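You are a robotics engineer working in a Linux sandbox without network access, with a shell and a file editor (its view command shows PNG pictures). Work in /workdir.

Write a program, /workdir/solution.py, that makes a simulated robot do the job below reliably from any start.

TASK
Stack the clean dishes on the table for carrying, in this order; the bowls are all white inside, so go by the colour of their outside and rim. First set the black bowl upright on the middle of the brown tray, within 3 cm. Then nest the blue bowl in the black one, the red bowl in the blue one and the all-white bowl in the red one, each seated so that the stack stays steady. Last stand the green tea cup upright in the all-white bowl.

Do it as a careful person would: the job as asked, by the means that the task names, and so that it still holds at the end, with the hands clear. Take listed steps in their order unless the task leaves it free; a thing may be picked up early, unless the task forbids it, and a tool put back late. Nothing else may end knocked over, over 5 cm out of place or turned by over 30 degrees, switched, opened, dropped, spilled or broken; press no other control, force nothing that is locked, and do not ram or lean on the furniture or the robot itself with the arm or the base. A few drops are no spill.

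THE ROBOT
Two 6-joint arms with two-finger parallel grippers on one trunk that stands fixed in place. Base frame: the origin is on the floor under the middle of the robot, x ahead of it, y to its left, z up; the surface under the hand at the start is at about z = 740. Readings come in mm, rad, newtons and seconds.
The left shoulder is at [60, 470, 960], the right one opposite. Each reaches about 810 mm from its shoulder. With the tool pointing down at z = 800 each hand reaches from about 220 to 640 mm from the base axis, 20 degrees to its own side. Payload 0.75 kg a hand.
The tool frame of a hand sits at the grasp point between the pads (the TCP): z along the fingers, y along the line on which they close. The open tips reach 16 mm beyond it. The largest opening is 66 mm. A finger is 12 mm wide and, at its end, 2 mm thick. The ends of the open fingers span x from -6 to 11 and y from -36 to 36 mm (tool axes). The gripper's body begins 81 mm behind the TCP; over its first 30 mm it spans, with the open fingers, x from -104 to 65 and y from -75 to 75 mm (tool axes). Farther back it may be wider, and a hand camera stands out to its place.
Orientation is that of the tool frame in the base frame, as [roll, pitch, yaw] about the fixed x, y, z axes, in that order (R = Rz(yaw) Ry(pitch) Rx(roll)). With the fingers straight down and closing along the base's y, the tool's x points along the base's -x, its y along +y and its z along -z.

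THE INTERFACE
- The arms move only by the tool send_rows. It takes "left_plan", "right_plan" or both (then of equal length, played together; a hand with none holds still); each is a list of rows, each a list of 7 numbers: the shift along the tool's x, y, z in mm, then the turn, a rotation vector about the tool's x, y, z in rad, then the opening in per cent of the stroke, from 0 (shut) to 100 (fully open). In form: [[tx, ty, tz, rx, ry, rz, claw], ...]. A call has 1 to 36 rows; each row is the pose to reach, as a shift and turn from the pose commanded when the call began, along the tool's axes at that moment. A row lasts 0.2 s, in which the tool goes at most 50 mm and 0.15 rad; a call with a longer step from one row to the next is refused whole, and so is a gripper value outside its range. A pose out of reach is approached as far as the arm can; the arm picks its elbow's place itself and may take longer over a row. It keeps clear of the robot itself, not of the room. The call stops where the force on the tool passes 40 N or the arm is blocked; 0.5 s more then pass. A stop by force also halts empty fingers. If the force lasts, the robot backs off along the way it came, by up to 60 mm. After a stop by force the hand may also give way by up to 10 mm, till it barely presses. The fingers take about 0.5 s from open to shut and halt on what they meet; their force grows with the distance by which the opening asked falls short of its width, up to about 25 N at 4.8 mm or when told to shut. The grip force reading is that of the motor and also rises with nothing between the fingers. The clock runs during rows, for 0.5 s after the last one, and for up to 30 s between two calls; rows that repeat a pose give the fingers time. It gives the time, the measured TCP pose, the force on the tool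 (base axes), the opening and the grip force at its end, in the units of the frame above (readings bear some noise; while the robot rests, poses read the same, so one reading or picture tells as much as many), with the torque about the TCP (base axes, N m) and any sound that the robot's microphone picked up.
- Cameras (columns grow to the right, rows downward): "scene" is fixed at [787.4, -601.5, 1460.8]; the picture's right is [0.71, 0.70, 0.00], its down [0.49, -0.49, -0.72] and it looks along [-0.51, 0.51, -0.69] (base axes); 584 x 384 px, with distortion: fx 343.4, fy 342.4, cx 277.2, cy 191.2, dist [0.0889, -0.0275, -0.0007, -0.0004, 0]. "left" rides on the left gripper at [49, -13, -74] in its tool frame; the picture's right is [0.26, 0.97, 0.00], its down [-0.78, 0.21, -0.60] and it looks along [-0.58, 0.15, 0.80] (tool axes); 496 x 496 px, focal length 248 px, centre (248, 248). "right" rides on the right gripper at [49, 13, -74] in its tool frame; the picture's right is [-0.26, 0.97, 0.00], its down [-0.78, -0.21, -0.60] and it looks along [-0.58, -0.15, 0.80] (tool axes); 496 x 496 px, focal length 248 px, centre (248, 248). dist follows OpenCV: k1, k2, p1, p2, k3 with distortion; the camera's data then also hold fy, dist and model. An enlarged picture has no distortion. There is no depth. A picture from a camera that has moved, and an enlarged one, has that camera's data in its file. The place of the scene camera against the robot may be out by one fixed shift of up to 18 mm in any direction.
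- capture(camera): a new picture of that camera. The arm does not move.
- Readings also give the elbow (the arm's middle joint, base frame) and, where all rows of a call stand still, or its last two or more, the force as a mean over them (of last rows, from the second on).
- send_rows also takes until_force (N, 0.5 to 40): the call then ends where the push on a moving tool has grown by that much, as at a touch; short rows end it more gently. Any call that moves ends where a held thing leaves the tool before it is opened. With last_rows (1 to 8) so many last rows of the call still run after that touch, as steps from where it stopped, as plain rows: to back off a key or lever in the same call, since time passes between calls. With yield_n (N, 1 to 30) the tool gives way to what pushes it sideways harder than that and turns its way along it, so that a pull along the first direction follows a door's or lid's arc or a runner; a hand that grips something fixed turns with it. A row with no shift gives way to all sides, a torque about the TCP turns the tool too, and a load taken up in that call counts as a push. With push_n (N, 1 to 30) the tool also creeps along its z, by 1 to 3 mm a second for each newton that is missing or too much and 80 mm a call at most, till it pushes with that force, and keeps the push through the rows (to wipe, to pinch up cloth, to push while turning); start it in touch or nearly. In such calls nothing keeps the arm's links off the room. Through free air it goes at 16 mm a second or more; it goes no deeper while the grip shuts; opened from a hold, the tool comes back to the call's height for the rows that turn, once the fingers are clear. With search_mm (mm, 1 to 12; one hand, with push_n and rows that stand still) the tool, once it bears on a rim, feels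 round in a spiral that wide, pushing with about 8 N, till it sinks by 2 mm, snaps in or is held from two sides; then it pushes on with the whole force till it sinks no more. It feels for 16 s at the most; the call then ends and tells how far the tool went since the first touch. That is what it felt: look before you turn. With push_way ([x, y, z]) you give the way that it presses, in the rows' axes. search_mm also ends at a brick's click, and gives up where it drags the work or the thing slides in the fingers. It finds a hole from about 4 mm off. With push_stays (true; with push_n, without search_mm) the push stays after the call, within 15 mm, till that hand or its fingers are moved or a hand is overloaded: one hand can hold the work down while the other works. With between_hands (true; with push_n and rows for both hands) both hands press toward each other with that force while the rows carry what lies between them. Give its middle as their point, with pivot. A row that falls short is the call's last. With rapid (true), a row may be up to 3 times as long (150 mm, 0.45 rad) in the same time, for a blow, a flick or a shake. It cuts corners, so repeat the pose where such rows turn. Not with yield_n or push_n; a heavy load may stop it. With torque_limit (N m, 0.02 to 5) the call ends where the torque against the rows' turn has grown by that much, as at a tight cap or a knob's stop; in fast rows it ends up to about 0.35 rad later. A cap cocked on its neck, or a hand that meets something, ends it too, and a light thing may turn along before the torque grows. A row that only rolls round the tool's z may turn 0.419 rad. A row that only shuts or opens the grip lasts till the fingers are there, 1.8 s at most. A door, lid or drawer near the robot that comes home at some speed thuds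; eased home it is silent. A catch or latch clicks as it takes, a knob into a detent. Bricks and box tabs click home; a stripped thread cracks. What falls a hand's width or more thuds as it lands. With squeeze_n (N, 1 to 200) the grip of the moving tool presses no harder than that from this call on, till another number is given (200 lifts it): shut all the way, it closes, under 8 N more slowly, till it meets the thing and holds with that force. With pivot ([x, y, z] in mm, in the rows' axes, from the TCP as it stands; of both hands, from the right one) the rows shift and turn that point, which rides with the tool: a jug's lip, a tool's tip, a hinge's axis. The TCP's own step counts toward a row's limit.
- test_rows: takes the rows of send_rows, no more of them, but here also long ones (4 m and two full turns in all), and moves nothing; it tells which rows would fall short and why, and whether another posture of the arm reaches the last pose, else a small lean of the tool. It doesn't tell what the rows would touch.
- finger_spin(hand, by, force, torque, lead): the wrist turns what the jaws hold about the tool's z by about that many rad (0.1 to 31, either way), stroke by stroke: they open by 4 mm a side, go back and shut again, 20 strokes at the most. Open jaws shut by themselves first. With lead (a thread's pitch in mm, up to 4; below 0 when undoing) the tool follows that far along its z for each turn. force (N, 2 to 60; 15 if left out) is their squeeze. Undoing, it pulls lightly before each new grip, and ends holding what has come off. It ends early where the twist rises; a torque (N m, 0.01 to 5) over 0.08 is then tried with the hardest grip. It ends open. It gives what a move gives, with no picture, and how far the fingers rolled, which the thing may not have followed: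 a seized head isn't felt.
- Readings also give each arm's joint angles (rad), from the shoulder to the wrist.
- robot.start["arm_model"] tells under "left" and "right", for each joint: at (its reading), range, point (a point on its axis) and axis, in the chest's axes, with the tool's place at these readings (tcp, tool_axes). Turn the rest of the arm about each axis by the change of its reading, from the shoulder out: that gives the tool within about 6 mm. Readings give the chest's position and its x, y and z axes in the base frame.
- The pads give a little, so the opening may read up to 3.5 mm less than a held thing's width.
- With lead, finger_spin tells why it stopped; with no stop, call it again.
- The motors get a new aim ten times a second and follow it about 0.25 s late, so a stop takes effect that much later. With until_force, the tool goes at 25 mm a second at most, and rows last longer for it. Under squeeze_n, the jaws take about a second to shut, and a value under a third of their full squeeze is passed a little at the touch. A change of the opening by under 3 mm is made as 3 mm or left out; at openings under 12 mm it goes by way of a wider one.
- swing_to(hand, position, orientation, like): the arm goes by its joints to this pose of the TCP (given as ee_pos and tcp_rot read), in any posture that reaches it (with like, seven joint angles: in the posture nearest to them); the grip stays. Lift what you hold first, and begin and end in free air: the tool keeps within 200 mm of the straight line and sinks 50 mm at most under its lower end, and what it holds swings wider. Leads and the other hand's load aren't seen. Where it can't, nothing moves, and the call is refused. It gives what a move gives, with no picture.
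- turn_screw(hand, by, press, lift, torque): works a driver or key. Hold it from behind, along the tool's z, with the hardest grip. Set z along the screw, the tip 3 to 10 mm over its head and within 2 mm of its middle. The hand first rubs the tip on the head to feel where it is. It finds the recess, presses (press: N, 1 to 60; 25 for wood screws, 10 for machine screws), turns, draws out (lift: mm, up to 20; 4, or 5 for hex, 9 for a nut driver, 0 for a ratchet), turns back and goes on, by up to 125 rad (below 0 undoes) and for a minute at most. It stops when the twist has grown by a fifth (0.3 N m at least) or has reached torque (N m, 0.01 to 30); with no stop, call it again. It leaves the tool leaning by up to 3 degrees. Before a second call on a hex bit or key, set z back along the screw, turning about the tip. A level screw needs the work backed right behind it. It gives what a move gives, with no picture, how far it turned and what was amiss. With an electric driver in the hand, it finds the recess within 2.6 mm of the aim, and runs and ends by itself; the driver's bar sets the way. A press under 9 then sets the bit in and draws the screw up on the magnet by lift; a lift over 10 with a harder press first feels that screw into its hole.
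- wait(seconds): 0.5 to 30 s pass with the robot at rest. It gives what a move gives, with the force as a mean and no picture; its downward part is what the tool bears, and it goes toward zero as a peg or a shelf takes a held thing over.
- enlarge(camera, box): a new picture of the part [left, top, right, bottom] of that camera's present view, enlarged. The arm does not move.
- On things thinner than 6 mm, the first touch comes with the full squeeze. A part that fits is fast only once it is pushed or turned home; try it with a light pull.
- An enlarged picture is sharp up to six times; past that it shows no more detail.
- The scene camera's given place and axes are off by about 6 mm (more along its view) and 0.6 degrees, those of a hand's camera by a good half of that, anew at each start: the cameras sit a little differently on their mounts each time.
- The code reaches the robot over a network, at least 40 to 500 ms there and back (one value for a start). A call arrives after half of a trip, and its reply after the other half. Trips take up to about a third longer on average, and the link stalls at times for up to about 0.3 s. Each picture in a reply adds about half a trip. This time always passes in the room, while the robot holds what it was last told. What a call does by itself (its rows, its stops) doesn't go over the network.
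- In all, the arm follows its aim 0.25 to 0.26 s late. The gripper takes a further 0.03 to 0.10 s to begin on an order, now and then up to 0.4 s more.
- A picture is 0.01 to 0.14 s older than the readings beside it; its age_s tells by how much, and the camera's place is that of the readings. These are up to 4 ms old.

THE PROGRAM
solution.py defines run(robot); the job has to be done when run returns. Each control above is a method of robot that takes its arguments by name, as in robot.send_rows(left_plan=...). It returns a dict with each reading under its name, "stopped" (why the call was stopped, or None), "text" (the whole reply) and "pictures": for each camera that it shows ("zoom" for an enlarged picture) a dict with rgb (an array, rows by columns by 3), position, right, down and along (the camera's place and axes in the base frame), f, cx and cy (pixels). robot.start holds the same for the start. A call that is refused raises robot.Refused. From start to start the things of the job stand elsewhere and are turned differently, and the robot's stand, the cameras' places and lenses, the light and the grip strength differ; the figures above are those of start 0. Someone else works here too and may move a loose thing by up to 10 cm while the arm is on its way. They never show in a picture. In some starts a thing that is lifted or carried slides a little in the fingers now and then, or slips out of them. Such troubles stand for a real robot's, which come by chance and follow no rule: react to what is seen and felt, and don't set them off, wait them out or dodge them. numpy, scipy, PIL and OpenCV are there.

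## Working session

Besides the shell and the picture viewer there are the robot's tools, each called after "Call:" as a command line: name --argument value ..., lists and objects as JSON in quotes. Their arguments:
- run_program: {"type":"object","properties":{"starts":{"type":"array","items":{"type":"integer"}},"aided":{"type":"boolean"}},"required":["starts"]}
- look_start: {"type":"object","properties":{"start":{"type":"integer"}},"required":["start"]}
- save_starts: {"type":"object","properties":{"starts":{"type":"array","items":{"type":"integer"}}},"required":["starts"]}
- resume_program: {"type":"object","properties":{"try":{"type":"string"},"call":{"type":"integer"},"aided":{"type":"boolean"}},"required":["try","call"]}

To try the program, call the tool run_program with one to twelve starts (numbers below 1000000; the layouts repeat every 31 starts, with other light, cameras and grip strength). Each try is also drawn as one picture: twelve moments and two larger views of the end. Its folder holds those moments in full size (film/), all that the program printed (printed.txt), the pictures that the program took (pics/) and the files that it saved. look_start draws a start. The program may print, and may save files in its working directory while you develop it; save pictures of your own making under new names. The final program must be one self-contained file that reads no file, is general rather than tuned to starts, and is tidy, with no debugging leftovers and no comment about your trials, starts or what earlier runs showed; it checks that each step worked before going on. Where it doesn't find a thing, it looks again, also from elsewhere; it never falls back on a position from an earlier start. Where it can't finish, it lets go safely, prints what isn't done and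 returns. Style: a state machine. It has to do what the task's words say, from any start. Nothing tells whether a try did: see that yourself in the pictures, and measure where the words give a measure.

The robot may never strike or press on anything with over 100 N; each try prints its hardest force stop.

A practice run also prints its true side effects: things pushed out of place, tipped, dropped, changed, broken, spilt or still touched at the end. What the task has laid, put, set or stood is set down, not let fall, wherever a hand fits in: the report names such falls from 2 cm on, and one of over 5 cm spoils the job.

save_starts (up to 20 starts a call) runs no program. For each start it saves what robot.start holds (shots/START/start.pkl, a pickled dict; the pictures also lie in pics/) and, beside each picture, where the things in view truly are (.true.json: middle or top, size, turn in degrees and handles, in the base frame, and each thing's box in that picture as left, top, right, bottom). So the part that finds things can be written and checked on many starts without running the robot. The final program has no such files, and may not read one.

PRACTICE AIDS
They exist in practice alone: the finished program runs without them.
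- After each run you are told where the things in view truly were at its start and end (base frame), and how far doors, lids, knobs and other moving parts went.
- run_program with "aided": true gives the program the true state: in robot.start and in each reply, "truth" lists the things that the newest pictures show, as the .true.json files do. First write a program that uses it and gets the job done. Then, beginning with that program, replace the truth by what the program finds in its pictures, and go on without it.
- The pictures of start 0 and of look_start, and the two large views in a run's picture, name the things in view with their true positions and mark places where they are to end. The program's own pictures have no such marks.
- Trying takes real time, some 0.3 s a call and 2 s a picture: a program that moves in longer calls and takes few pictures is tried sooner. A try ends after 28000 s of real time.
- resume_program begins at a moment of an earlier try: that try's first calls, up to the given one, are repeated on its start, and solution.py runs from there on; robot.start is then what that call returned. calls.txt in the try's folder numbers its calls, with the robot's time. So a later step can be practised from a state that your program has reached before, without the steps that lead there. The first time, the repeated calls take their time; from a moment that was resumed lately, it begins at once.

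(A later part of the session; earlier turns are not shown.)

```bash
cd /workdir && sed -n 1,520p solution.py
```

```text
"""Stack four bowls on the middle of a tray and stand a tea cup in the top one.

Each dish is pinched by its rim.  The hand's own camera guides the grip, and the other
hand's camera watches the dish and the stack while it is lowered.  Lengths are in mm.
"""
from dataclasses import dataclass, replace
from itertools import chain, combinations, product

import cv2
import numpy as np
from scipy.ndimage import gaussian_filter, map_coordinates, maximum_filter
from scipy.optimize import least_squares
from scipy.spatial import ConvexHull
from scipy.spatial.transform import Rotation

UP = np.array([0.0, 0.0, 1.0])
TABLE_Z = 740.0
TABLE_MIDDLE = np.array([480.0, 0.0, TABLE_Z])
TABLE_REACH = 560.0
TRAY_HALF = np.array([148.0, 98.0])
TRAY_HEIGHT = 20.0
TRAY_FLOOR = 4.5
LEVEL = 0.14                   # the most tilt that a camera may show of an upright dish (rad)
CAN_HEIGHT, CAN_RADIUS = 122.0, 33.0


@dataclass(frozen=True)
class Dish:
    """A round dish: its measures and how it is held."""
    name: str
    colour: str
    height: float = 60.5
    outer: float = 57.9        # radii of the rim
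    inner: float = 54.1
    foot: float = 25.0         # radius on which it stands
    steepest: float = 1.15     # tilt at which it can still come to rest (rad)
    lean: float = 0.28         # of the wall below the rim, from upright (rad)
    bite: float = 12.0         # how far the fingertips go below the rim
    leeway: float = 1.2        # by how much they may miss that
    opening: float = 32.0      # of the fingers on their way there
    seat: float = 17.0         # how far the rim stands above that of the bowl which it is set in

    @property
    def is_cup(self):
        return self.colour == "green"

    @property
    def edge(self):
        """Radius of the rim's edge that shows best."""
        return self.outer if self.colour == "white" else self.inner


BLACK = Dish("black bowl", "black")
BLUE = Dish("blue bowl", "blue")
RED = Dish("red bowl", "red")
WHITE = Dish("all-white bowl", "white")
CUP = Dish("green tea cup", "green", height=74.5, outer=34.8, inner=31.0, foot=28.0, steepest=1.8,
           lean=0.05, bite=17.0, leeway=2.5, opening=42.0, seat=24.5)
CUP_PROFILE = ((0.0, 34.7), (56.5, 31.7), (74.5, 22.0))      # depths below its rim, and its radius there
ORDER = (BLACK, BLUE, RED, WHITE, CUP)


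# ---------------------------------------------------------------- geometry

def unit(v):
    return v / np.maximum(np.linalg.norm(v, axis=-1, keepdims=True), 1e-9)


def length(v):
    return float(np.linalg.norm(v))


def apart(a, b):
    """The distance between two points, seen from above."""
    return length((a - b)[:2])


def at_height(point, z):
    return np.r_[point[:2], z]


def turn(vector):
    return cv2.Rodrigues(np.array(vector, float))[0]


def turn_vector(matrix):
    return Rotation.from_matrix(matrix).as_rotvec()


def angle_between(a, b):
    return float(np.arctan2(length(np.cross(a, b)), np.dot(a, b)))


def rotation_between(a, b):
    """The angle by which two poses differ."""
    return length(turn_vector(b.rot @ a.rot.T))


def turn_onto(a, b):
    """The shortest rotation that takes direction a to direction b."""
    return turn(unit(np.cross(a, b)) * angle_between(a, b))


def heading(azimuth):
    return np.array([np.cos(azimuth), np.sin(azimuth), 0.0])


def azimuth_of(v):
    return float(np.arctan2(v[1], v[0]))


def wrapped(angle):
    return (angle + np.pi) % (2 * np.pi) - np.pi


def spokes(normal, count):
    """Unit vectors evenly round the normal."""
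    a = np.linspace(0, 2 * np.pi, count, endpoint=False)
    return np.c_[np.cos(a), np.sin(a), 0 * a] @ turn_onto(UP, normal).T


@dataclass
class Pose:
    pos: np.ndarray
    rot: np.ndarray

    def __matmul__(self, other):
        return Pose(self.pos + self.rot @ other.pos, self.rot @ other.rot)

    def inverse(self):
        return Pose(-self.rot.T @ self.pos, self.rot.T)

    def shifted(self, by):
        return Pose(self.pos + by, self.rot)


@dataclass
class Rim:
    """A dish's rim: its middle, its axis and the share of it that was seen."""
    centre: np.ndarray
    normal: np.ndarray
    seen: float = 0.0

    @property
    def tilt(self):
        return angle_between(self.normal, UP)

    @property
    def on_edge(self):
        """Whether it stands on edge, as that of a cup on its side does."""
        return abs(self.tilt - np.pi / 2) < 0.3

    def through(self, pose):
        return Rim(pose.pos + pose.rot @ self.centre, pose.rot @ self.normal, self.seen)

    def shifted(self, by):
        return Rim(self.centre + by, self.normal, self.seen)

    def onto(self, other):
        """The motion that lays this rim on the other."""
        rot = turn_onto(self.normal, other.normal)
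        return Pose(other.centre - rot @ self.centre, rot)

    def offset_from(self, other):
        """How far this rim is above the other, its shift aside, and its tilt against it."""
        above = (self.centre - other.centre) @ other.normal
        return above, self.centre - other.centre - above * other.normal, angle_between(self.normal, other.normal)


def cup_on_side(middle, azimuth):
    """The rim of the cup when it lies there with its mouth to that side."""
    return Rim(middle + CUP.height / 2 * heading(azimuth), unit(heading(azimuth) + CUP.lean * UP))


@dataclass
class Tray:
    """The middle of the tray's rim and the heading of its long side."""
    centre: np.ndarray
    yaw: float


@dataclass
class Obstacle:
    """An upright cylinder: the middle of its top and its radius."""
    top: np.ndarray
    radius: float

    def bears(self, rim):
        """Whether the dish with that rim lies in it or on it."""
        return apart(self.top, rim.centre) < (self.radius if rim.centre[2] > self.top[2] - 15 else 40)

    def is_neared(self, way, room):
        """Whether these points come nearer to it than the first one is, or leave it less than that room."""
        return min(apart(self.top, point) for point in way) < max(apart(self.top, way[0]) - 3, self.radius + room)


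# ---------------------------------------------------------------- seeing

OUTLINE_POINTS = 144


def camera_pose(picture):
    u, _, vt = np.linalg.svd([picture["right"], picture["down"], picture["along"]])
    return Pose(np.asarray(picture["position"], float), (u @ vt).T)


class View:
    """A picture with its camera."""

    def __init__(self, picture, shift=0.0):
        gain = np.clip(210 / (np.percentile(picture["rgb"].max(2), 99.5) + 1), 1, 6)
        self.rgb = (gain * picture["rgb"]).astype(np.float32)
        camera = camera_pose(picture)
        self.pos, self.axes = camera.pos + shift, camera.rot.T
        self.focal = np.array([picture["f"], picture.get("fy", picture["f"])])
        self.middle = np.array([picture["cx"], picture["cy"]]) - 0.5
        self.dist = picture.get("dist", np.zeros(5))
        self.size = np.array(self.rgb.shape[1::-1])
        red, green, blue = np.moveaxis(self.rgb, 2, 0)
        self.white = float(np.percentile(self.rgb.min(2), 99.3))
        cast = np.median(self.rgb[self.rgb.min(2) >= self.white], axis=0) / self.white
        bluish = np.maximum(blue / cast[2] - red / cast[0] - 0.06 * self.white, 0)
        self.pale = gaussian_filter(np.maximum(self.rgb.min(2) - 1.5 * bluish, 0), 0.6)
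        self.green = gaussian_filter(green - np.maximum(red, blue), 0.8)
        self.grey = np.clip((self.pale / np.maximum(gaussian_filter(self.rgb.max(2), 0.6), 1) - 0.58) / 0.12, 0, 1)

    def project(self, points):
        d = (points - self.pos) @ self.axes.T
        x, y = np.moveaxis(d[..., :2] / np.maximum(d[..., 2:], 1.0), -1, 0)
        k1, k2, p1, p2, k3 = self.dist
        r2 = np.minimum(x * x + y * y, 2.0)
        s = 1 + r2 * (k1 + r2 * (k2 + r2 * k3))
        bent = np.stack([x * s + 2 * p1 * x * y + p2 * (r2 + 2 * x * x),
                         y * s + 2 * p2 * x * y + p1 * (r2 + 2 * y * y)], -1)
        return bent * self.focal + self.middle

    def scale(self, point):
        """Pixels to a millimetre at that point."""
        return self.focal[0] / max((point - self.pos) @ self.axes[2], 30.0)

    def onto(self, point, z):
        """Where the line of sight through a point meets that height."""
        return self.pos + (point - self.pos) * (z - self.pos[2]) / (point[2] - self.pos[2])

    def faces(self, rim):
        """How squarely it looks into that rim: 1 along its axis, 0 from the side, and less from behind."""
        return rim.normal @ unit(self.pos - rim.centre)

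    def shows(self, pixels, margin=0.0):
        return np.all((pixels >= margin) & (pixels <= self.size - 1 - margin), axis=-1)

    def sample(self, image, pixels):
        where = [pixels[..., 1], pixels[..., 0]]
        if image.ndim == 2:
            return map_coordinates(image, where, order=1, mode="nearest")
        return np.stack([self.sample(image[..., c], pixels) for c in range(image.shape[2])], -1)

    def plane(self, centre, normal, reach, step):
        """A square grid of points on a plane, and where the picture shows them."""
        ticks = np.arange(-round(reach / step), round(reach / step) + 1) * step
        axes = turn_onto(UP, normal)
        points = centre + ticks[:, None, None] * axes[:, 0] + ticks[None, :, None] * axes[:, 1]
        return points, self.project(points)

    def normals(self, points, tangents, outward):
        """Where a curve shows, and its normals there toward the outward side."""
        pixels = self.project(points)
        along = unit(self.project(points + tangents) - pixels)
        across = np.c_[along[:, 1], -along[:, 0]]
        side = np.sum(across * (self.project(points + outward) - pixels), axis=1, keepdims=True)
        return pixels, np.where(side < 0, -across, across)

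    def falls(self, image, pixels, normals, window, wanted=None):
        """The steepest fall of the image along each normal: its place and its depth."""
        offsets = np.linspace(-window, window, 2 * int(np.ceil(window * 3)) + 1)
        line = pixels[:, None] + normals[:, None] * offsets[:, None]
        step = normals[:, None] * 1.1
        fall = self.sample(image, line - step) - self.sample(image, line + step)
        fall *= self.shows(line, 2)
        merit = fall * (1 - 0.25 * (offsets / window) ** 2)
        if wanted is not None:
            merit *= wanted(line)
        best = np.argmax(merit, axis=1)
        rows = np.arange(len(pixels))
        inner = (best > 0) & (best < len(offsets) - 1)
        return line[rows, best], fall[rows, best] * inner


def peaks(score, apart, least, most):
    """Indices of the highest local maxima."""
    found = np.argwhere((score == maximum_filter(score, int(apart))) & (score > least))
    return [tuple(i) for i in sorted(found, key=lambda i: -score[tuple(i)])[:most]]


def ring_mean(image, inner, outer, weight=lambda azimuth: 1.0):
    """The mean of the image over a ring round each pixel."""
    n = int(np.ceil(outer))
    x, y = np.mgrid[-n:n + 1, -n:n + 1]
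    ring = np.clip(np.minimum(np.hypot(x, y) - inner, outer - np.hypot(x, y)) + 0.5, 0, 1)
    kernel = ring * weight(np.arctan2(y, x)) / ring.sum()
    return cv2.filter2D(image.astype(np.float32), -1, kernel.astype(np.float32), borderType=cv2.BORDER_CONSTANT)


def edge_directions(flat, shown, faint):
    """Cosine and sine of twice the direction of the image's slope; they fade where the slope is faint."""
    gx, gy = np.gradient(np.atleast_3d(flat), axis=(0, 1))
    xx, yy, xy = (np.sum(a * b, -1) for a, b in ((gx, gx), (gy, gy), (gx, gy)))
    weight = cv2.erode(shown.astype(np.uint8), np.ones((3, 3))) / (xx + yy + faint)
    return (xx - yy) * weight, 2 * xy * weight


def rim_guesses(view, dish, near, reach, most=6):
    """Rough places, the likeliest first, where a rim like this dish's may lie within reach of near."""
    step = dish.edge / 20
    points, pixels = view.plane(near.centre, near.normal, reach + 1.6 * dish.edge, step)
    shown = view.shows(pixels)
    sizes = np.array([0.82, 0.88, 0.94, 1.0, 1.06, 1.13, 1.2])
    if dish.is_cup:
        green = np.clip((view.sample(view.green, pixels) + 8) / 25, 0, 1) * shown
        scores = [ring_mean(green, r, 1.14 * r) - ring_mean(green, 0.5 * r, 0.92 * r) for r in 20 * sizes]
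    else:
        pale = view.sample(view.pale, pixels) / view.white
        white = np.clip((pale - 0.5) / 0.25, 0, 1) * shown
        cos2, sin2 = edge_directions(pale, shown, 0.002)
        scores = []
        for r in 20 * sizes:
            inside, outside = ring_mean(white, 0.75 * r, 0.97 * r), ring_mean(white, 1.03 * r, 1.22 * r)
            roundness = (ring_mean(cos2, r - 1, r + 1, lambda azimuth: np.cos(2 * azimuth))
                         + ring_mean(sin2, r - 1, r + 1, lambda azimuth: np.sin(2 * azimuth)))
            scores.append(0.4 * (inside - outside) + 0.6 * inside * roundness)
    scores = np.array(scores) * (np.linalg.norm(points - near.centre, axis=-1) <= reach)
    size = sizes[scores.argmax(0)]
    return [Rim(view.pos + (points[i] - view.pos) / size[i], near.normal)
            for i in peaks(scores.max(0), 9, 0.15, most)]


def outer_wall(dish, rim, out):
    """Which way the dish's outside faces below the rim, along these spokes."""
    return out * np.cos(dish.lean) - rim.normal * np.sin(dish.lean)


def rim_edges(view, dish, rim, window):
    """Points round the rim, the edges found near them, their normals and whether each can be the rim's."""
    out = spokes(rim.normal, OUTLINE_POINTS)
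    points = rim.centre + dish.edge * out
    pixels, normals = view.normals(points, np.cross(rim.normal, out), out)
    if dish.is_cup:
        edges, fall = view.falls(-view.green, pixels, normals, window)
        return points, edges, normals, (fall > 9) & (view.sample(view.green, edges + 1.5 * normals) > 2)

    wall = outer_wall(dish, rim, out)
    white = view.white * np.clip(1 - wall[:, 2:], 0.65, 1)        # an inside that faces down lies in shade

    def like_rim(places):
        """White china lies within; or, where that is in shade, it gives way to a much darker glaze."""
        within, beyond = (places + step * normals[:, None] for step in (-2.8, 1.8))
        pale = view.sample(view.pale, within)
        china = np.clip((pale / white - 0.4) / 0.3, 0, 1) * view.sample(view.grey, within)
        glaze = np.clip((0.75 - view.sample(view.pale, beyond) / (pale + 1)) / 0.25, 0, 1) * (pale > 0.3 * white)
        return china if dish.colour == "white" else np.maximum(china, 0.7 * glaze)

    edges, fall = view.falls(view.pale, pixels, normals, window, like_rim)
    good = (fall > 0.07 * view.white) & (like_rim(edges[:, None])[:, 0] > 0.3)
    if dish.colour == "white":
        # Where the white outer wall shows below the rim, its lower outline is the stronger edge.
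        facing = np.sum(wall * unit(view.pos - points), axis=1)
        good &= (facing < 0.02) | (facing * 22 * view.scale(rim.centre) > 2 * window + 2)
    return points, edges, normals, good


def body_edges(view, dish, rim, window):
    """The same for the outline of the cup's whole green body."""
    out = spokes(rim.normal, 48)
    rings = np.vstack([rim.centre - depth * rim.normal + radius * out for depth, radius in CUP_PROFILE])
    corners = ConvexHull(view.project(rings)).vertices
    loop = rings[np.r_[corners, corners[0]]]
    along = np.r_[0, np.cumsum(np.linalg.norm(np.diff(view.project(loop), axis=0), axis=1))]
    stations = np.linspace(0, along[-1], OUTLINE_POINTS, endpoint=False)
    points, ahead = (np.transpose([np.interp(stations + step, along, v) for v in loop.T]) for step in (0, 0.5))
    pixels, normals = view.normals(points, unit(ahead - points), unit(points - points.mean(0)))
    edges, fall = view.falls(view.green, pixels, normals, window)
    inside, outside = (view.sample(view.green, edges + step * normals) for step in (-2.5, 2.5))
    return points, edges, normals, (fall > 9) & (inside > 4) & (outside < 4)


def fit_rim(view, dish, guess, slack=0.2, first=9.0, outline=rim_edges):
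    """Fit the dish's outline to the picture; slack is how far its axis may be from the guess's (rad)."""
    rim = guess
    across = spokes(guess.normal, 4)[:2]
    x = np.r_[guess.centre, 0.0, 0.0]
    scale = view.scale(guess.centre) * dish.edge / BLACK.edge

    def unpack(x):
        return Rim(x[:3], unit(guess.normal + x[3:] @ across))

    def misfit(x):
        motion = rim.onto(unpack(x))
        return np.sum((view.project(points @ motion.rot.T + motion.pos) - edges) * normals, axis=1)[good]

    for window in np.maximum(np.array([first, first, first / 2, 2.5, 1.5, 1.2]) * scale, 2.0):
        rim = unpack(x)
        points, edges, normals, good = outline(view, dish, rim, window)
        if good.mean() < 1 / 8:
            return None
        soft = max(0.15 * window, 0.35)
        x = least_squares(lambda x: np.r_[misfit(x), soft * x[3:] / slack, soft * (x[:3] - guess.centre) / 60],
                          x, loss="cauchy", f_scale=soft, x_scale=[1, 1, 1, 0.02, 0.02], max_nfev=12).x
    return replace(unpack(x), seen=float(np.sum(np.abs(misfit(x)) < max(0.45 * scale, 0.6))) / OUTLINE_POINTS)


def green_patches(view):
    """Where the cup's middle is, if a green patch of the right size in the picture is the cup lying on the table."""
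    for patch in cv2.findContours((view.green > 4).astype(np.uint8), cv2.RETR_EXTERNAL, cv2.CHAIN_APPROX_SIMPLE)[0]:
        moments = cv2.moments(cv2.convexHull(patch))
        if moments["m00"] > 100:
            pixel = np.array([moments["m10"], moments["m01"]]) / moments["m00"]
            sight = np.r_[(pixel - view.middle) / view.focal, 1.0] @ view.axes
            middle = view.onto(view.pos + sight, TABLE_Z + CUP.inner)
            if sight[2] < -0.2 and 0.6 < moments["m00"] / (CUP.height * view.scale(middle)) ** 2 < 1.7:
                yield middle


def rim_colours(view, dish, rim, front):
    """Colours on a bowl's rim and just beyond it, against its white inside: where its outside shows, or where not."""
    out = spokes(rim.normal, 72)
    wall_shows = np.sum(outer_wall(dish, rim, out) * (view.pos - rim.centre - dish.edge * out), axis=1) > 0
    out = out[(wall_shows == front) & view.shows(view.project(rim.centre + 64 * out), 1)]
    inside, band, beyond = (view.sample(view.rgb, view.project(rim.centre + (dish.edge + r) * out))
                            for r in (-4.0, 1.8, 6.5))
    clear = inside.min(1) > 0.5 * view.white
    if clear.sum() < 6:
        return None
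    white = np.median(inside[clear], axis=0)
    return band[clear] / white, beyond[clear] / white


def tray_guesses(view, centre, reach, most=3):
    """Places where four straight edges form the tray's rectangle, the likeliest first."""
    step = 3.0
    points, pixels = view.plane(centre, UP, reach + 190, step)
    blur = max(0.4 * step * view.scale(centre), 0.5)
    flat = view.sample(gaussian_filter(np.log(view.rgb + 25), (blur, blur, 0)), pixels)
    cos2, sin2 = (gaussian_filter(v, 1.2) for v in edge_directions(flat, view.shows(pixels), 0.006))
    size = flat.shape[0]
    middle = (size - 1) / 2
    long, short = (int(round(v / step)) for v in TRAY_HALF)
    yaws = np.radians(np.arange(0, 180, 3))
    scores = []
    for yaw in yaws:
        warp = cv2.getRotationMatrix2D((middle, middle), -np.degrees(yaw), 1)
        aligned = cv2.warpAffine(cos2 * np.cos(2 * yaw) + sin2 * np.sin(2 * yaw), warp, (size, size))
        ends = np.sqrt(np.maximum(cv2.blur(aligned, (2 * short - 5, 1)), 0) + 0.02)
        sides = np.sqrt(np.maximum(cv2.blur(-aligned, (1, 2 * long - 5)), 0) + 0.02)
        score = sum(np.roll(ends, sign * long, 0) + np.roll(sides, sign * short, 1) for sign in (1, -1)) / 4
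        scores.append(cv2.warpAffine(score, warp, (size, size), flags=cv2.INTER_LINEAR | cv2.WARP_INVERSE_MAP))
    scores = np.array(scores)
    brown = (flat[..., 0] > flat[..., 1] + 0.03) & (flat[..., 0] > np.log(110))
    allowed = (np.linalg.norm(points - centre, axis=-1) <= reach) & (ring_mean(brown, -1, short - 3) > 0.3)
    best = scores.max(0) * allowed
    return [Tray(points[i], yaws[scores[(slice(None), *i)].argmax()]) for i in peaks(best, 15, 0.4, most)]


def tray_side_scores(view, tray, side, offsets):
    """How well the rim fits at each offset of one side.

    The rim's top is lighter than the brown wall that shows below it, and the foot of an inner wall gleams.
    """
    out, along = heading(tray.yaw + side * np.pi / 2), heading(tray.yaw + (side + 1) * np.pi / 2)
    middle = tray.centre + TRAY_HALF[side % 2] * out
    stations = np.linspace(-1, 1, 25) * (TRAY_HALF[1 - side % 2] - 15)
    line = middle + stations[:, None, None] * along + offsets[None, :, None] * out
    toward = view.pos - middle
    slant = toward @ out / toward[2]
    width = max(4.0, 1.5 / view.scale(middle))

    def shade(offset):
        return np.log(view.sample(view.rgb, view.project(line + offset * out)) + 20)

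    wall = shade(width if slant > -0.15 else -width)
    merit = np.clip((shade(0) - wall).mean(-1) / 0.25, -0.5, 1)
    if slant <= -0.15:
        foot = 11.5 * slant - 6.5
        gleam = shade(foot) - (shade(foot - width) + shade(foot + width)) / 2
        merit = 0.75 * merit + 0.4 * np.clip(gleam.mean(-1) / 0.2, -0.5, 1)
    brown = np.clip((wall[..., 0] - wall[..., 2] - 0.3) / 0.35, 0, 1)
    return gaussian_filter(np.mean(merit * brown * view.shows(view.project(line), 2), axis=0), 0.8)


def fit_tray(view, guess, slack):
    """Move the guess onto the tray's rim, whose size may seem off by slack; gives the tray and its score."""
    offsets = np.arange(-24.0, 24.1)
    stretch = 0.2 * ((offsets[:, None] + offsets) / slack) ** 2
    best, best_score = guess, 0.0
    for yaw in guess.yaw + np.radians(np.arange(-4.5, 4.6, 0.75)):
        sides = [tray_side_scores(view, Tray(guess.centre, yaw), side, offsets) for side in range(4)]
        sides = [np.sqrt(np.maximum(s, 0) + 0.02) for s in sides]
        centre, score = guess.centre, 0.0
        for side in (0, 1):
            pair = sides[side][:, None] + sides[side + 2] - stretch
            i, j = np.unravel_index(pair.argmax(), pair.shape)
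            centre = centre + heading(yaw + side * np.pi / 2) * (offsets[i] - offsets[j]) / 2
            score += pair[i, j] / 4
        if score > best_score:
            best, best_score = Tray(centre, yaw), score
    return best, best_score


def green_cans(view, cup):
    """Tall green things on the table, other than the cup at that rim."""
    green = (view.green > 3 + 0.05 * view.rgb[..., 1]).astype(np.uint8)
    if cup is not None:
        for depth in np.linspace(0, CUP.height, 5):
            centre = cup.centre - depth * cup.normal
            cv2.circle(green, np.round(view.project(centre)).astype(int).tolist(), int(48 * view.scale(centre)), 0, -1)
    green = gaussian_filter(green.astype(np.float32), 10 * view.scale(TABLE_MIDDLE))
    points, _ = view.plane(TABLE_MIDDLE, UP, TABLE_REACH, 8.0)
    pixels = view.project(points + np.linspace(-5, CAN_HEIGHT - 20, 8)[:, None, None, None] * UP)
    score = np.mean(view.sample(green, pixels) * view.shows(pixels), axis=0)
    return [Obstacle(points[i] + CAN_HEIGHT * UP, CAN_RADIUS + 12) for i in peaks(score, 15, 0.25, 1)]
```

```bash
cd /workdir && sed -n 520,960p solution.py
```

```text
def bowl_colour(view, dish, rim):
    """The colour of the bowl whose rim was fitted as this dish's; None where it can't be told."""
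    front, back = (rim_colours(view, dish, rim, front) for front in (True, False))
    if front is not None and np.median(front[0][:, 2]) > 1.15 * np.median(front[0][:, 0]):
        return "blue"        # which glare may wash out at the back
    if back is None:
        return None
    band, beyond = back
    red, green, blue = np.median(band, axis=0)
    if np.percentile(np.abs(band - beyond).max(1), 40) < 0.09:
        return "white"
    if blue > 0.62 and blue > 1.08 * red:
        return "blue"
    if red > 0.72 and green < 0.68 * red and blue > 0.65 * green:
        return "red"
    if red < 0.68 and green < 1.15 * red:
        return "black"
    return None


def refined_rim(view, dish, guess, slack, least, first=9.0, outline=rim_edges):
    """A fit, repeated if it is only a partial one; None if less than that share of the outline is seen."""
    rim = fit_rim(view, dish, guess, slack, first, outline)
    if rim is not None and least / 2 < rim.seen < 0.85:
        rim = max(rim, fit_rim(view, dish, rim, slack, 6.0, outline) or rim, key=lambda rim: rim.seen)
    return rim if rim is not None and rim.seen >= least else None


def rims_near(view, dish, near, reach, slack, least, height):
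    """Rims of this dish's size that face the camera, within reach of near and within height of its plane."""
    for guess in [near] + rim_guesses(view, dish, near, reach, 4):
        rim = refined_rim(view, dish, guess, slack, least)
        if rim is not None and view.faces(rim) > 0.03:
            above, aside, tilt = rim.offset_from(near)
            if abs(above) < height and length(aside) < 1.3 * reach and tilt < 2.5 * slack + 0.05:
                yield rim


def most_seen(rims):
    best = None
    for rim in rims:
        if best is None or rim.seen > best.seen:
            best = rim
        if best.seen > 0.7:
            break
    return best


def has_colour(view, dish, rim):
    return dish.is_cup or bowl_colour(view, dish, rim) == dish.colour


def can_rest(dish, rim):
    """Whether the dish can lie so, on the table or on what stands there."""
    lowest = rim.centre[2] - dish.height * np.cos(rim.tilt) - dish.foot * np.sin(rim.tilt)
    return rim.tilt < dish.steepest and -25 < lowest - TABLE_Z < 120


def find_rim(view, dish, near, reach, height, slack=0.2, least=0.55):
    """The rim of the dish of this colour within reach of near; else None."""
    rims = rims_near(view, dish, near, reach, slack, least, height)
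    return most_seen(rim for rim in rims if has_colour(view, dish, rim))


def lying_cups(view, azimuths, least, guesses=()):
    """Ways in which the fallen cup may lie, with its mouth to about one of those sides, by the outline of its body."""
    for guess in chain(guesses, (cup_on_side(*place) for place in product(green_patches(view), azimuths))):
        rim = refined_rim(view, CUP, guess, 0.3, least, 16.0, body_edges)
        if rim is not None and rim.tilt < CUP.steepest + 0.07:
            yield rim


def lying_rims(view, dish, point, reach):
    """The ways in which the dish may lie near a point, at any tilt: one picture of a circle often allows two."""
    cups = lying_cups(view, np.arange(8) * np.pi / 4, 0.65) if dish.is_cup else ()
    cup = max(cups, key=lambda rim: rim.seen + 0.04 * rim.on_edge, default=None)
    if cup is not None and cup.on_edge:
        middle = view.onto(cup.centre - CUP.height / 2 * cup.normal, TABLE_Z + CUP.outer)
        return [cup_on_side(middle, azimuth_of(cup.normal))]
    normals = [turn(tilt * heading(azimuth)) @ UP for tilt in np.arange(0, dish.steepest, 0.39)
               for azimuth in np.linspace(0, 2 * np.pi, 1 + int(14 * np.sin(tilt)), endpoint=False)]
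    guesses = (guess for normal in normals if view.faces(Rim(point, normal)) > 0.3
               for guess in rim_guesses(view, dish, Rim(point, normal), reach, 3))
    fits = (fit_rim(view, dish, guess, 0.5) for guess in guesses)
    best = most_seen(rim for rim in fits if rim is not None and rim.seen > 0.55 and has_colour(view, dish, rim))
    if best is None:
        return [cup] if cup is not None and can_rest(dish, cup) else []
    sight = unit(view.pos - best.centre)
    twins = [fit_rim(view, dish, Rim(best.centre, normal), 0.5)
             for normal in (best.normal, 2 * (best.normal @ sight) * sight - best.normal)]
    return [rim for rim in twins if rim is not None and rim.seen > 0.45 and can_rest(dish, rim)]


def follow_rim(view, dish, near, reach, least):
    """The rim of a dish that is known to be close to near, and may be mostly hidden; else None."""
    if near.on_edge and dish.is_cup and view.faces(near) < 0.4:
        return most_seen(rim for rim in lying_cups(view, [azimuth_of(near.normal)], least, [near]) if rim.on_edge)
    return most_seen(rims_near(view, dish, near, reach, 0.2, least, reach))


def carried_rim(view, dish, near, reach):
    """The same for a dish in another hand: half of its rim and a finger's edge can pass for a rim farther off."""
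    rim = follow_rim(view, dish, near, reach, 0.4)
    if rim is None or rim.seen > 0.6:
        return rim
    nearer = (fit_rim(view, dish, rim.shifted(step * unit(view.pos - rim.centre)), 0.2, 6.0) for step in (50, 35, 20))
    return most_seen(fit for fit in nearer if fit is not None and fit.seen > rim.seen + 0.07) or rim


def still_there(view, dish, rim):
    """Whether part of this rim still shows at its place."""
    points, edges, _, good = rim_edges(view, dish, rim, 5 * view.scale(rim.centre))
    return np.mean(good & (np.linalg.norm(edges - view.project(points), axis=1) < 2.5 * view.scale(rim.centre))) > 0.2


# Outline of the open fingers' ends in the left hand's tool frame; the right hand is its mirror image.
FINGER_OUTLINES = np.array([
    [[-11.5, -36.2, -19.4], [-0.7, -33.4, 16.0], [9.7, -33.4, 16.0], [15.5, -44.7, -11.5]],
    [[-9.0, 33.0, -17.8], [-0.8, 32.2, 16.0], [9.3, 32.2, 16.0], [13.5, 42.6, -5.4]]])
HAND_CAMERA = np.array([48.7, -12.8, -73.6])


def camera_offset(view, tool, mirror):
    """How far a hand's camera sits from its stated place (tool axes), by the open fingers in its picture."""
    points, tangents, outward = [], [], []
    for outline in FINGER_OUTLINES * [1, mirror, 1]:
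        for k, shares in enumerate((np.linspace(0, 0.95, 18), np.linspace(0.2, 0.75, 6), np.linspace(0.05, 1, 18))):
            along = unit(outline[k + 1] - outline[k])
            for share in shares:
                points.append(outline[k] + share * (outline[k + 1] - outline[k]))
                tangents.append(along)
                outward.append(unit(points[-1] - outline.mean(0)))
    points = np.array(points) @ tool.rot.T + tool.pos
    _, normals = view.normals(points, np.array(tangents) @ tool.rot.T, np.array(outward) @ tool.rot.T)
    dark = -gaussian_filter(np.log(view.rgb.max(2) + 12), 0.7)

    def outline_at(offsets):
        return view.project(points - (offsets @ tool.rot.T)[..., None, :])

    ticks = np.arange(-9.0, 9.1, 1.0)
    grid = np.stack(np.meshgrid(ticks, ticks, ticks), -1).reshape(-1, 3)
    pixels = outline_at(grid)
    contrast = view.sample(dark, pixels - 3 * normals) - view.sample(dark, pixels + 3 * normals)
    offset = grid[np.clip(contrast, 0, 0.7).sum(1).argmax()]
    for window in (4.0, 2.5):
        edges, fall = view.falls(dark, outline_at(offset), normals, window)

        def misfit(offset):
            return np.sum((outline_at(offset) - edges) * normals, axis=1)[fall > 0.2]

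        if np.mean(fall > 0.2) < 0.6:
            return None
        offset = least_squares(misfit, offset, loss="cauchy", f_scale=0.6).x
    return offset if np.sum(np.abs(misfit(offset)) < 1.0) > 0.65 * len(points) else None


class Eye:
    """A camera, and the searches that are made with it."""

    def __init__(self, robot, name):
        self.robot, self.name = robot, name
        self.whole = None

    def view(self, picture):
        raise NotImplementedError

    def look(self):
        self.whole = self.view(self.robot.capture(camera=self.name)["pictures"][self.name])
        return self.whole

    def zoom(self, point, radius):
        """An enlarged view of a ball; the camera must not have moved since the last look."""
        size = self.whole.size
        half = np.clip(1.1 * radius * self.whole.scale(point), size[1] / 12, size[1] / 2) * size / size[1]
        middle = np.clip(self.whole.project(point), half, size - half)
        box = np.round(np.r_[middle - half, middle + half]).astype(int).tolist()
        return self.view(self.robot.enlarge(camera=self.name, box=box)["pictures"]["zoom"])

    def find_dishes(self, dishes):
        """The rims of those of the dishes that the last look shows upright on the table."""
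        found = {}
        for model in (BLACK, CUP):
            level = at_height(TABLE_MIDDLE, TABLE_Z + model.height)
            for guess in rim_guesses(self.whole, model, Rim(level, UP), TABLE_REACH, 7):
                wanted = [dish for dish in dishes if dish.is_cup == model.is_cup and dish not in found]
                if not wanted:
                    break
                near = Rim(self.whole.onto(guess.centre, level[2] + 15), UP)
                view = self.zoom(near.centre, 110)
                for dish in wanted:
                    rim = find_rim(view, dish, near, 70, 60)
                    if rim is not None and rim.tilt < LEVEL and can_rest(dish, rim):
                        found[dish] = rim
                        break
        return found

    def find_tray(self, near=TABLE_MIDDLE, reach=400.0):
        """The tray, if the last look shows it within reach of that point."""
        best, best_score = None, 0.7
        for guess in tray_guesses(self.whole, at_height(near, TABLE_Z + TRAY_HEIGHT), reach):
            tray, score = fit_tray(self.zoom(guess.centre, 190), guess, 6)
            if score > best_score:
                best, best_score = tray, score
            if best_score > 0.8:
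                break
        return best


class SceneCamera(Eye):
    def __init__(self, robot):
        super().__init__(robot, "scene")
        self.shift = np.zeros(3)

    def view(self, picture):
        return View(picture, self.shift)

    def level(self, rims):
        """Correct the camera's height, once, by dishes that stand on the table; gives their rims anew."""
        errors = [TABLE_Z + dish.height - rim.centre[2] for dish, rim in rims.items()]
        change = UP * np.median(errors) if len(errors) >= 3 and not self.shift.any() else 0 * UP
        self.shift = self.shift + change
        self.whole.pos = self.whole.pos + change
        return {dish: rim.shifted(change) for dish, rim in rims.items()}


# ---------------------------------------------------------------- moving

JOINTS = [0, 1, 3, 4, 5, 6]
FULL_OPENING = 66.0
WRIST_REACH = 600.0
LEAST_BEND = 0.45                                    # of the elbow (rad); a straighter arm no longer obeys
MOST_LAG = 0.09                                      # of a joint behind its command (rad)
MOST_SHORTFALL = 80.0                                # of the hand behind its command
SHOULDER_GIVE = np.array([0, 7e-5, 0, 0, 0, 0])      # rad for each mm of lever

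# Balls (x, y, z, radius in the tool frame) that amply cover a hand with its camera, and a dish in it.
HAND_HULL = np.array([[0, 0, -5, 42], [0, 0, -55, 56], [49, 0, -74, 35], [-62, 0, -115, 52], [30, 0, -115, 52],
                      [0, 45, -110, 45], [0, -45, -110, 45], [0, 0, -165, 58]], float)
DISH_HULL = np.array([[0, 50, 35, 65], [0, -50, 35, 65]], float)
LINK_RADIUS = 52.0


class Stopped(Exception):
    """A move ended early."""


class Arm(Eye):
    """One arm with its camera: its kinematics, and moves that make up for the lag of its soft joints."""

    def __init__(self, robot, name, both):
        super().__init__(robot, name)
        self.both = both
        self.mirror = 1 if name == "left" else -1
        model = robot.start["arm_model"][name]
        chest = Pose(np.array(robot.start["chest position"]), np.array(robot.start["chest axes"]).T)
        self.zero = np.array(model["at"])[JOINTS]
        self.limits = np.array(model["range"])[JOINTS]
        self.points = np.array(model["point"])[JOINTS] @ chest.rot.T + chest.pos
        self.axes = unit(np.array(model["axis"])[JOINTS] @ chest.rot.T)
        tool_axes = Rotation.from_matrix(np.array(model["tool_axes"]).T).as_matrix()
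        self.tool = chest @ Pose(np.array(model["tcp"]), tool_axes)
        self.shoulder = self.points[1]
        self.hand_length = length(self.points[4] - self.tool.pos)
        # How far a joint's command is ahead of its reading while it rises, and while it falls.
        self.lag_rising = np.array([5, 11, 12, 4, -8, 9]) * 1e-3
        self.lag_falling = np.array([-3, -22, -5, -6, -20, -2]) * 1e-3
        self.opening = FULL_OPENING
        self.camera_offset = None
        self.read(robot.start)
        self.command = self.slack_command()
        picture = robot.start["pictures"][name]
        self.camera_axes = self.pose.rot.T @ camera_pose(picture).rot
        self.camera_offset = camera_offset(self.view(picture), self.pose, self.mirror)

    def read(self, reply):
        self.joints = np.array(reply[self.name + "_joint angles"])[JOINTS]
        self.pose = Pose(np.array(reply[self.name + "_ee_pos"]),
                         Rotation.from_euler("xyz", reply[self.name + "_tcp_rot"]).as_matrix())
        self.gap = reply[self.name + "_finger_gap"]

    @property
    def holds(self):
        return self.opening == 0 and self.gap > 2.0

    @property
    def other(self):
        return self.both[1 - self.both.index(self)]

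    def slack_command(self):
        """The command under which the arm stays where it is and presses on nothing."""
        return self.joints + self.sag(self.joints) + (self.lag_rising + self.lag_falling) / 2

    def sag(self, joints):
        """What the commands need beside the lags: the shoulder gives more, the farther the hand is out."""
        pose = self.forward(joints)[0]
        return SHOULDER_GIVE * (410 - apart(pose.pos - 90 * pose.rot[:, 2], self.shoulder))

    def forward(self, joints):
        """The tool's pose, and each joint's place and axis."""
        link, places, axes = Pose(np.zeros(3), np.eye(3)), [], []
        for point, axis, angle in zip(self.points, self.axes, joints - self.zero):
            places.append(link.pos + link.rot @ point)
            axes.append(link.rot @ axis)
            rot = turn(axis * angle)
            link = link @ Pose(point - rot @ point, rot)
        return link @ self.tool, np.array(places), np.array(axes)

    def solve(self, pose, seed):
        """The joint angles nearest to seed for a pose, and how far they miss it."""
        joints = np.array(seed, float)
        for _ in range(30):
            now, places, axes = self.forward(joints)
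            error = np.r_[pose.pos - now.pos, 200 * turn_vector(pose.rot @ now.rot.T)]
            if length(error) < 0.03:
                break
            jacobian = np.vstack([np.cross(axes, now.pos - places).T, 200 * axes.T])
            step = np.linalg.solve(jacobian.T @ jacobian + 30 * np.eye(6), jacobian.T @ error)
            joints += step * min(1.0, 0.5 / np.abs(step).max())
            joints[2] = max(joints[2], LEAST_BEND)
        return joints, length(error)

    def wrist(self, pose):
        """The way from the shoulder to the wrist when the tool has this pose."""
        return pose.pos - self.hand_length * pose.rot[:, 2] - self.shoulder

    def drawn_in(self, pose):
        """The pose, brought so far toward the shoulder that an arm at full stretch is stretched no more."""
        wrist, longest = self.wrist(pose), np.clip(length(self.wrist(self.pose)), WRIST_REACH - 35, WRIST_REACH - 5)
        excess = length(wrist[:2]) - np.sqrt(max(longest ** 2 - wrist[2] ** 2, 0))
        return pose.shifted(-max(excess, 0) * heading(azimuth_of(wrist)))

    def posture_near(self, pose):
        """Joint angles, with the elbow up, that come as near to a pose as can be."""
        swing = wrapped(azimuth_of(self.wrist(pose)) - azimuth_of(self.points[4] - self.shoulder))
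        seed = np.array([self.zero[0] + swing * np.sign(self.axes[0, 2]), 0.4, 1.2, 0.0, 1.4, 0.0])
        now, _, axes = self.forward(seed)
        seed[5] = np.arctan2(np.cross(now.rot[:, 0], pose.rot[:, 0]) @ axes[5], now.rot[:, 0] @ pose.rot[:, 0])
        joints = self.solve(pose, seed)[0]
        joints[5] = wrapped(joints[5])
        return joints

    def posture(self, pose):
        """Joint angles for a pose, with room to spare in every joint; else None."""
        if length(self.wrist(pose)) > WRIST_REACH:
            return None
        joints = self.posture_near(pose)
        reached = length(self.forward(joints)[0].pos - pose.pos) < 0.5
        roomy = np.all((joints > self.limits[:, 0] + 0.08) & (joints < self.limits[:, 1] - 0.08))
        return joints if reached and roomy and joints[4] > 0.3 and abs(joints[3]) < 1.5 else None

    def hull(self, joints, loaded):
        """Balls that cover the forearm and the hand in that posture."""
        pose, places, _ = self.forward(joints)
        hand = np.vstack([HAND_HULL, DISH_HULL]) if loaded else HAND_HULL
        forearm = np.linspace(places[2], places[4], 7)
        return np.r_[np.c_[hand[:, :3] @ pose.rot.T + pose.pos, hand[:, 3]], np.c_[forearm, np.full(7, LINK_RADIUS)]]

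    def room(self, way, others_joints=None, loaded=False):
        """The least room between this arm, in these postures, and the other arm."""
        other = self.other.hull(self.other.joints if others_joints is None else others_joints, self.other.holds)
        own = np.vstack([self.hull(joints, loaded or self.holds) for joints in way])
        return float(np.min(np.linalg.norm(own[:, None, :3] - other[:, :3], axis=-1) - own[:, 3:] - other[:, 3]))

    def send(self, commands, opening):
        """Send joint commands as rows."""
        poses = [self.forward(self.command)[0]]
        for joints in commands:
            poses += path_between(poses[-1], self.forward(joints)[0], 47.0, 0.14)
        self.opening = opening
        for first in range(0, len(poses) - 1, 36):
            start, leg = poses[first].inverse(), poses[first + 1:first + 37]
            rows = [[*(start @ pose).pos, *turn_vector((start @ pose).rot), 100 * opening / FULL_OPENING]
                    for pose in leg]
            reply = self.robot.send_rows(**{self.name + "_plan": np.round(rows, 5).tolist()})
            for arm in self.both:
                arm.read(reply)
            if reply["stopped"] or length(leg[-1].pos - self.pose.pos) > MOST_SHORTFALL:
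                self.command = self.slack_command()
                raise Stopped(reply["stopped"] or "the hand fell short")
        self.command = np.array(commands[-1])

    def follow(self, way, opening=None, free=True):
        """Go through these joint angles, one a row, and come to rest; a move in free air shows the lags anew."""
        if self.room(way) < min(10.0, self.room([self.joints]) - 3):
            raise Stopped("the other arm is in the way")
        before, reached, command = self.joints, self.joints, self.command - self.sag(self.joints)
        commands, last_way = [], np.zeros(6)
        for joints in way:
            moving = np.abs(joints - reached) > 0.0015
            moving |= (joints - reached) * last_way > 0
            last_way = np.where(moving, np.sign(joints - reached), last_way)
            command = np.where(moving, joints + np.where(last_way > 0, self.lag_rising, self.lag_falling), command)
            reached = np.where(moving, joints, reached)
            commands.append(command + self.sag(joints))
        self.send(commands + commands[-1:] * 2, self.opening if opening is None else opening)
        if not free:
            return
        lag = np.clip(self.command - self.sag(self.joints) - self.joints, -MOST_LAG, MOST_LAG)
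        driven = (self.joints - before) * last_way > 0.0025
        rose = (driven & (last_way > 0)) | (lag > self.lag_rising)
        fell = (driven & (last_way < 0)) | (lag < self.lag_falling)
        self.lag_rising = np.where(rose, lag, np.maximum(self.lag_rising, lag + 0.006 * fell))
        self.lag_falling = np.where(fell, lag, np.minimum(self.lag_falling, lag - 0.006 * rose))

    def glide(self, poses, opening=None, free=True):
        """Go through these poses, one a row."""
        here = self.forward(self.joints)[0]
        correction = self.pose.inverse() @ here
        way = [self.joints]
        for pose in poses:
            joints, miss = self.solve(pose @ correction, way[-1])
            if miss > 8:
                raise Stopped("out of reach")
            way.append(np.clip(joints, self.limits[:, 0] + 0.02, self.limits[:, 1] - 0.02))
        self.follow(way[1:], opening, free)

    def move(self, pose, opening=None, step=12.0, free=True):
        """Go straight to a pose."""
        self.glide(path_between(self.pose, pose, step, 0.05), opening, free)

    def swing(self, joints, opening):
        """Go by the joints to a posture, through free air, unless the arm is there."""
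        if np.abs(joints - self.joints).max() < 0.06 and opening == self.opening:
            return
        poses = [self.forward(between)[0] for between in np.linspace(self.joints, joints, 13)]
        rows = sum(max(length(b.pos - a.pos) / 32, rotation_between(a, b) / 0.1) for a, b in zip(poses, poses[1:]))
        self.follow([self.joints + s * (joints - self.joints) for s in eased(rows)], opening)

    def set_fingers(self, opening):
        self.send([self.command] * 5, opening)

    def sink(self, most):
        """Go down in short steps till something stops the hand, by most at the farthest; then take the pressure off."""
        start, sunk = self.pose, []
        for depth in np.linspace(0, most, int(np.ceil(most / 4)) + 1)[1:]:
            self.move(start.shifted(-depth * UP), free=False)
            sunk.append(start.pos[2] - self.pose.pos[2])
            if len(sunk) > 2 and (sunk[-1] - sunk[-3] < 3.2 or sunk[-1] < depth - 5.5):
                break
```

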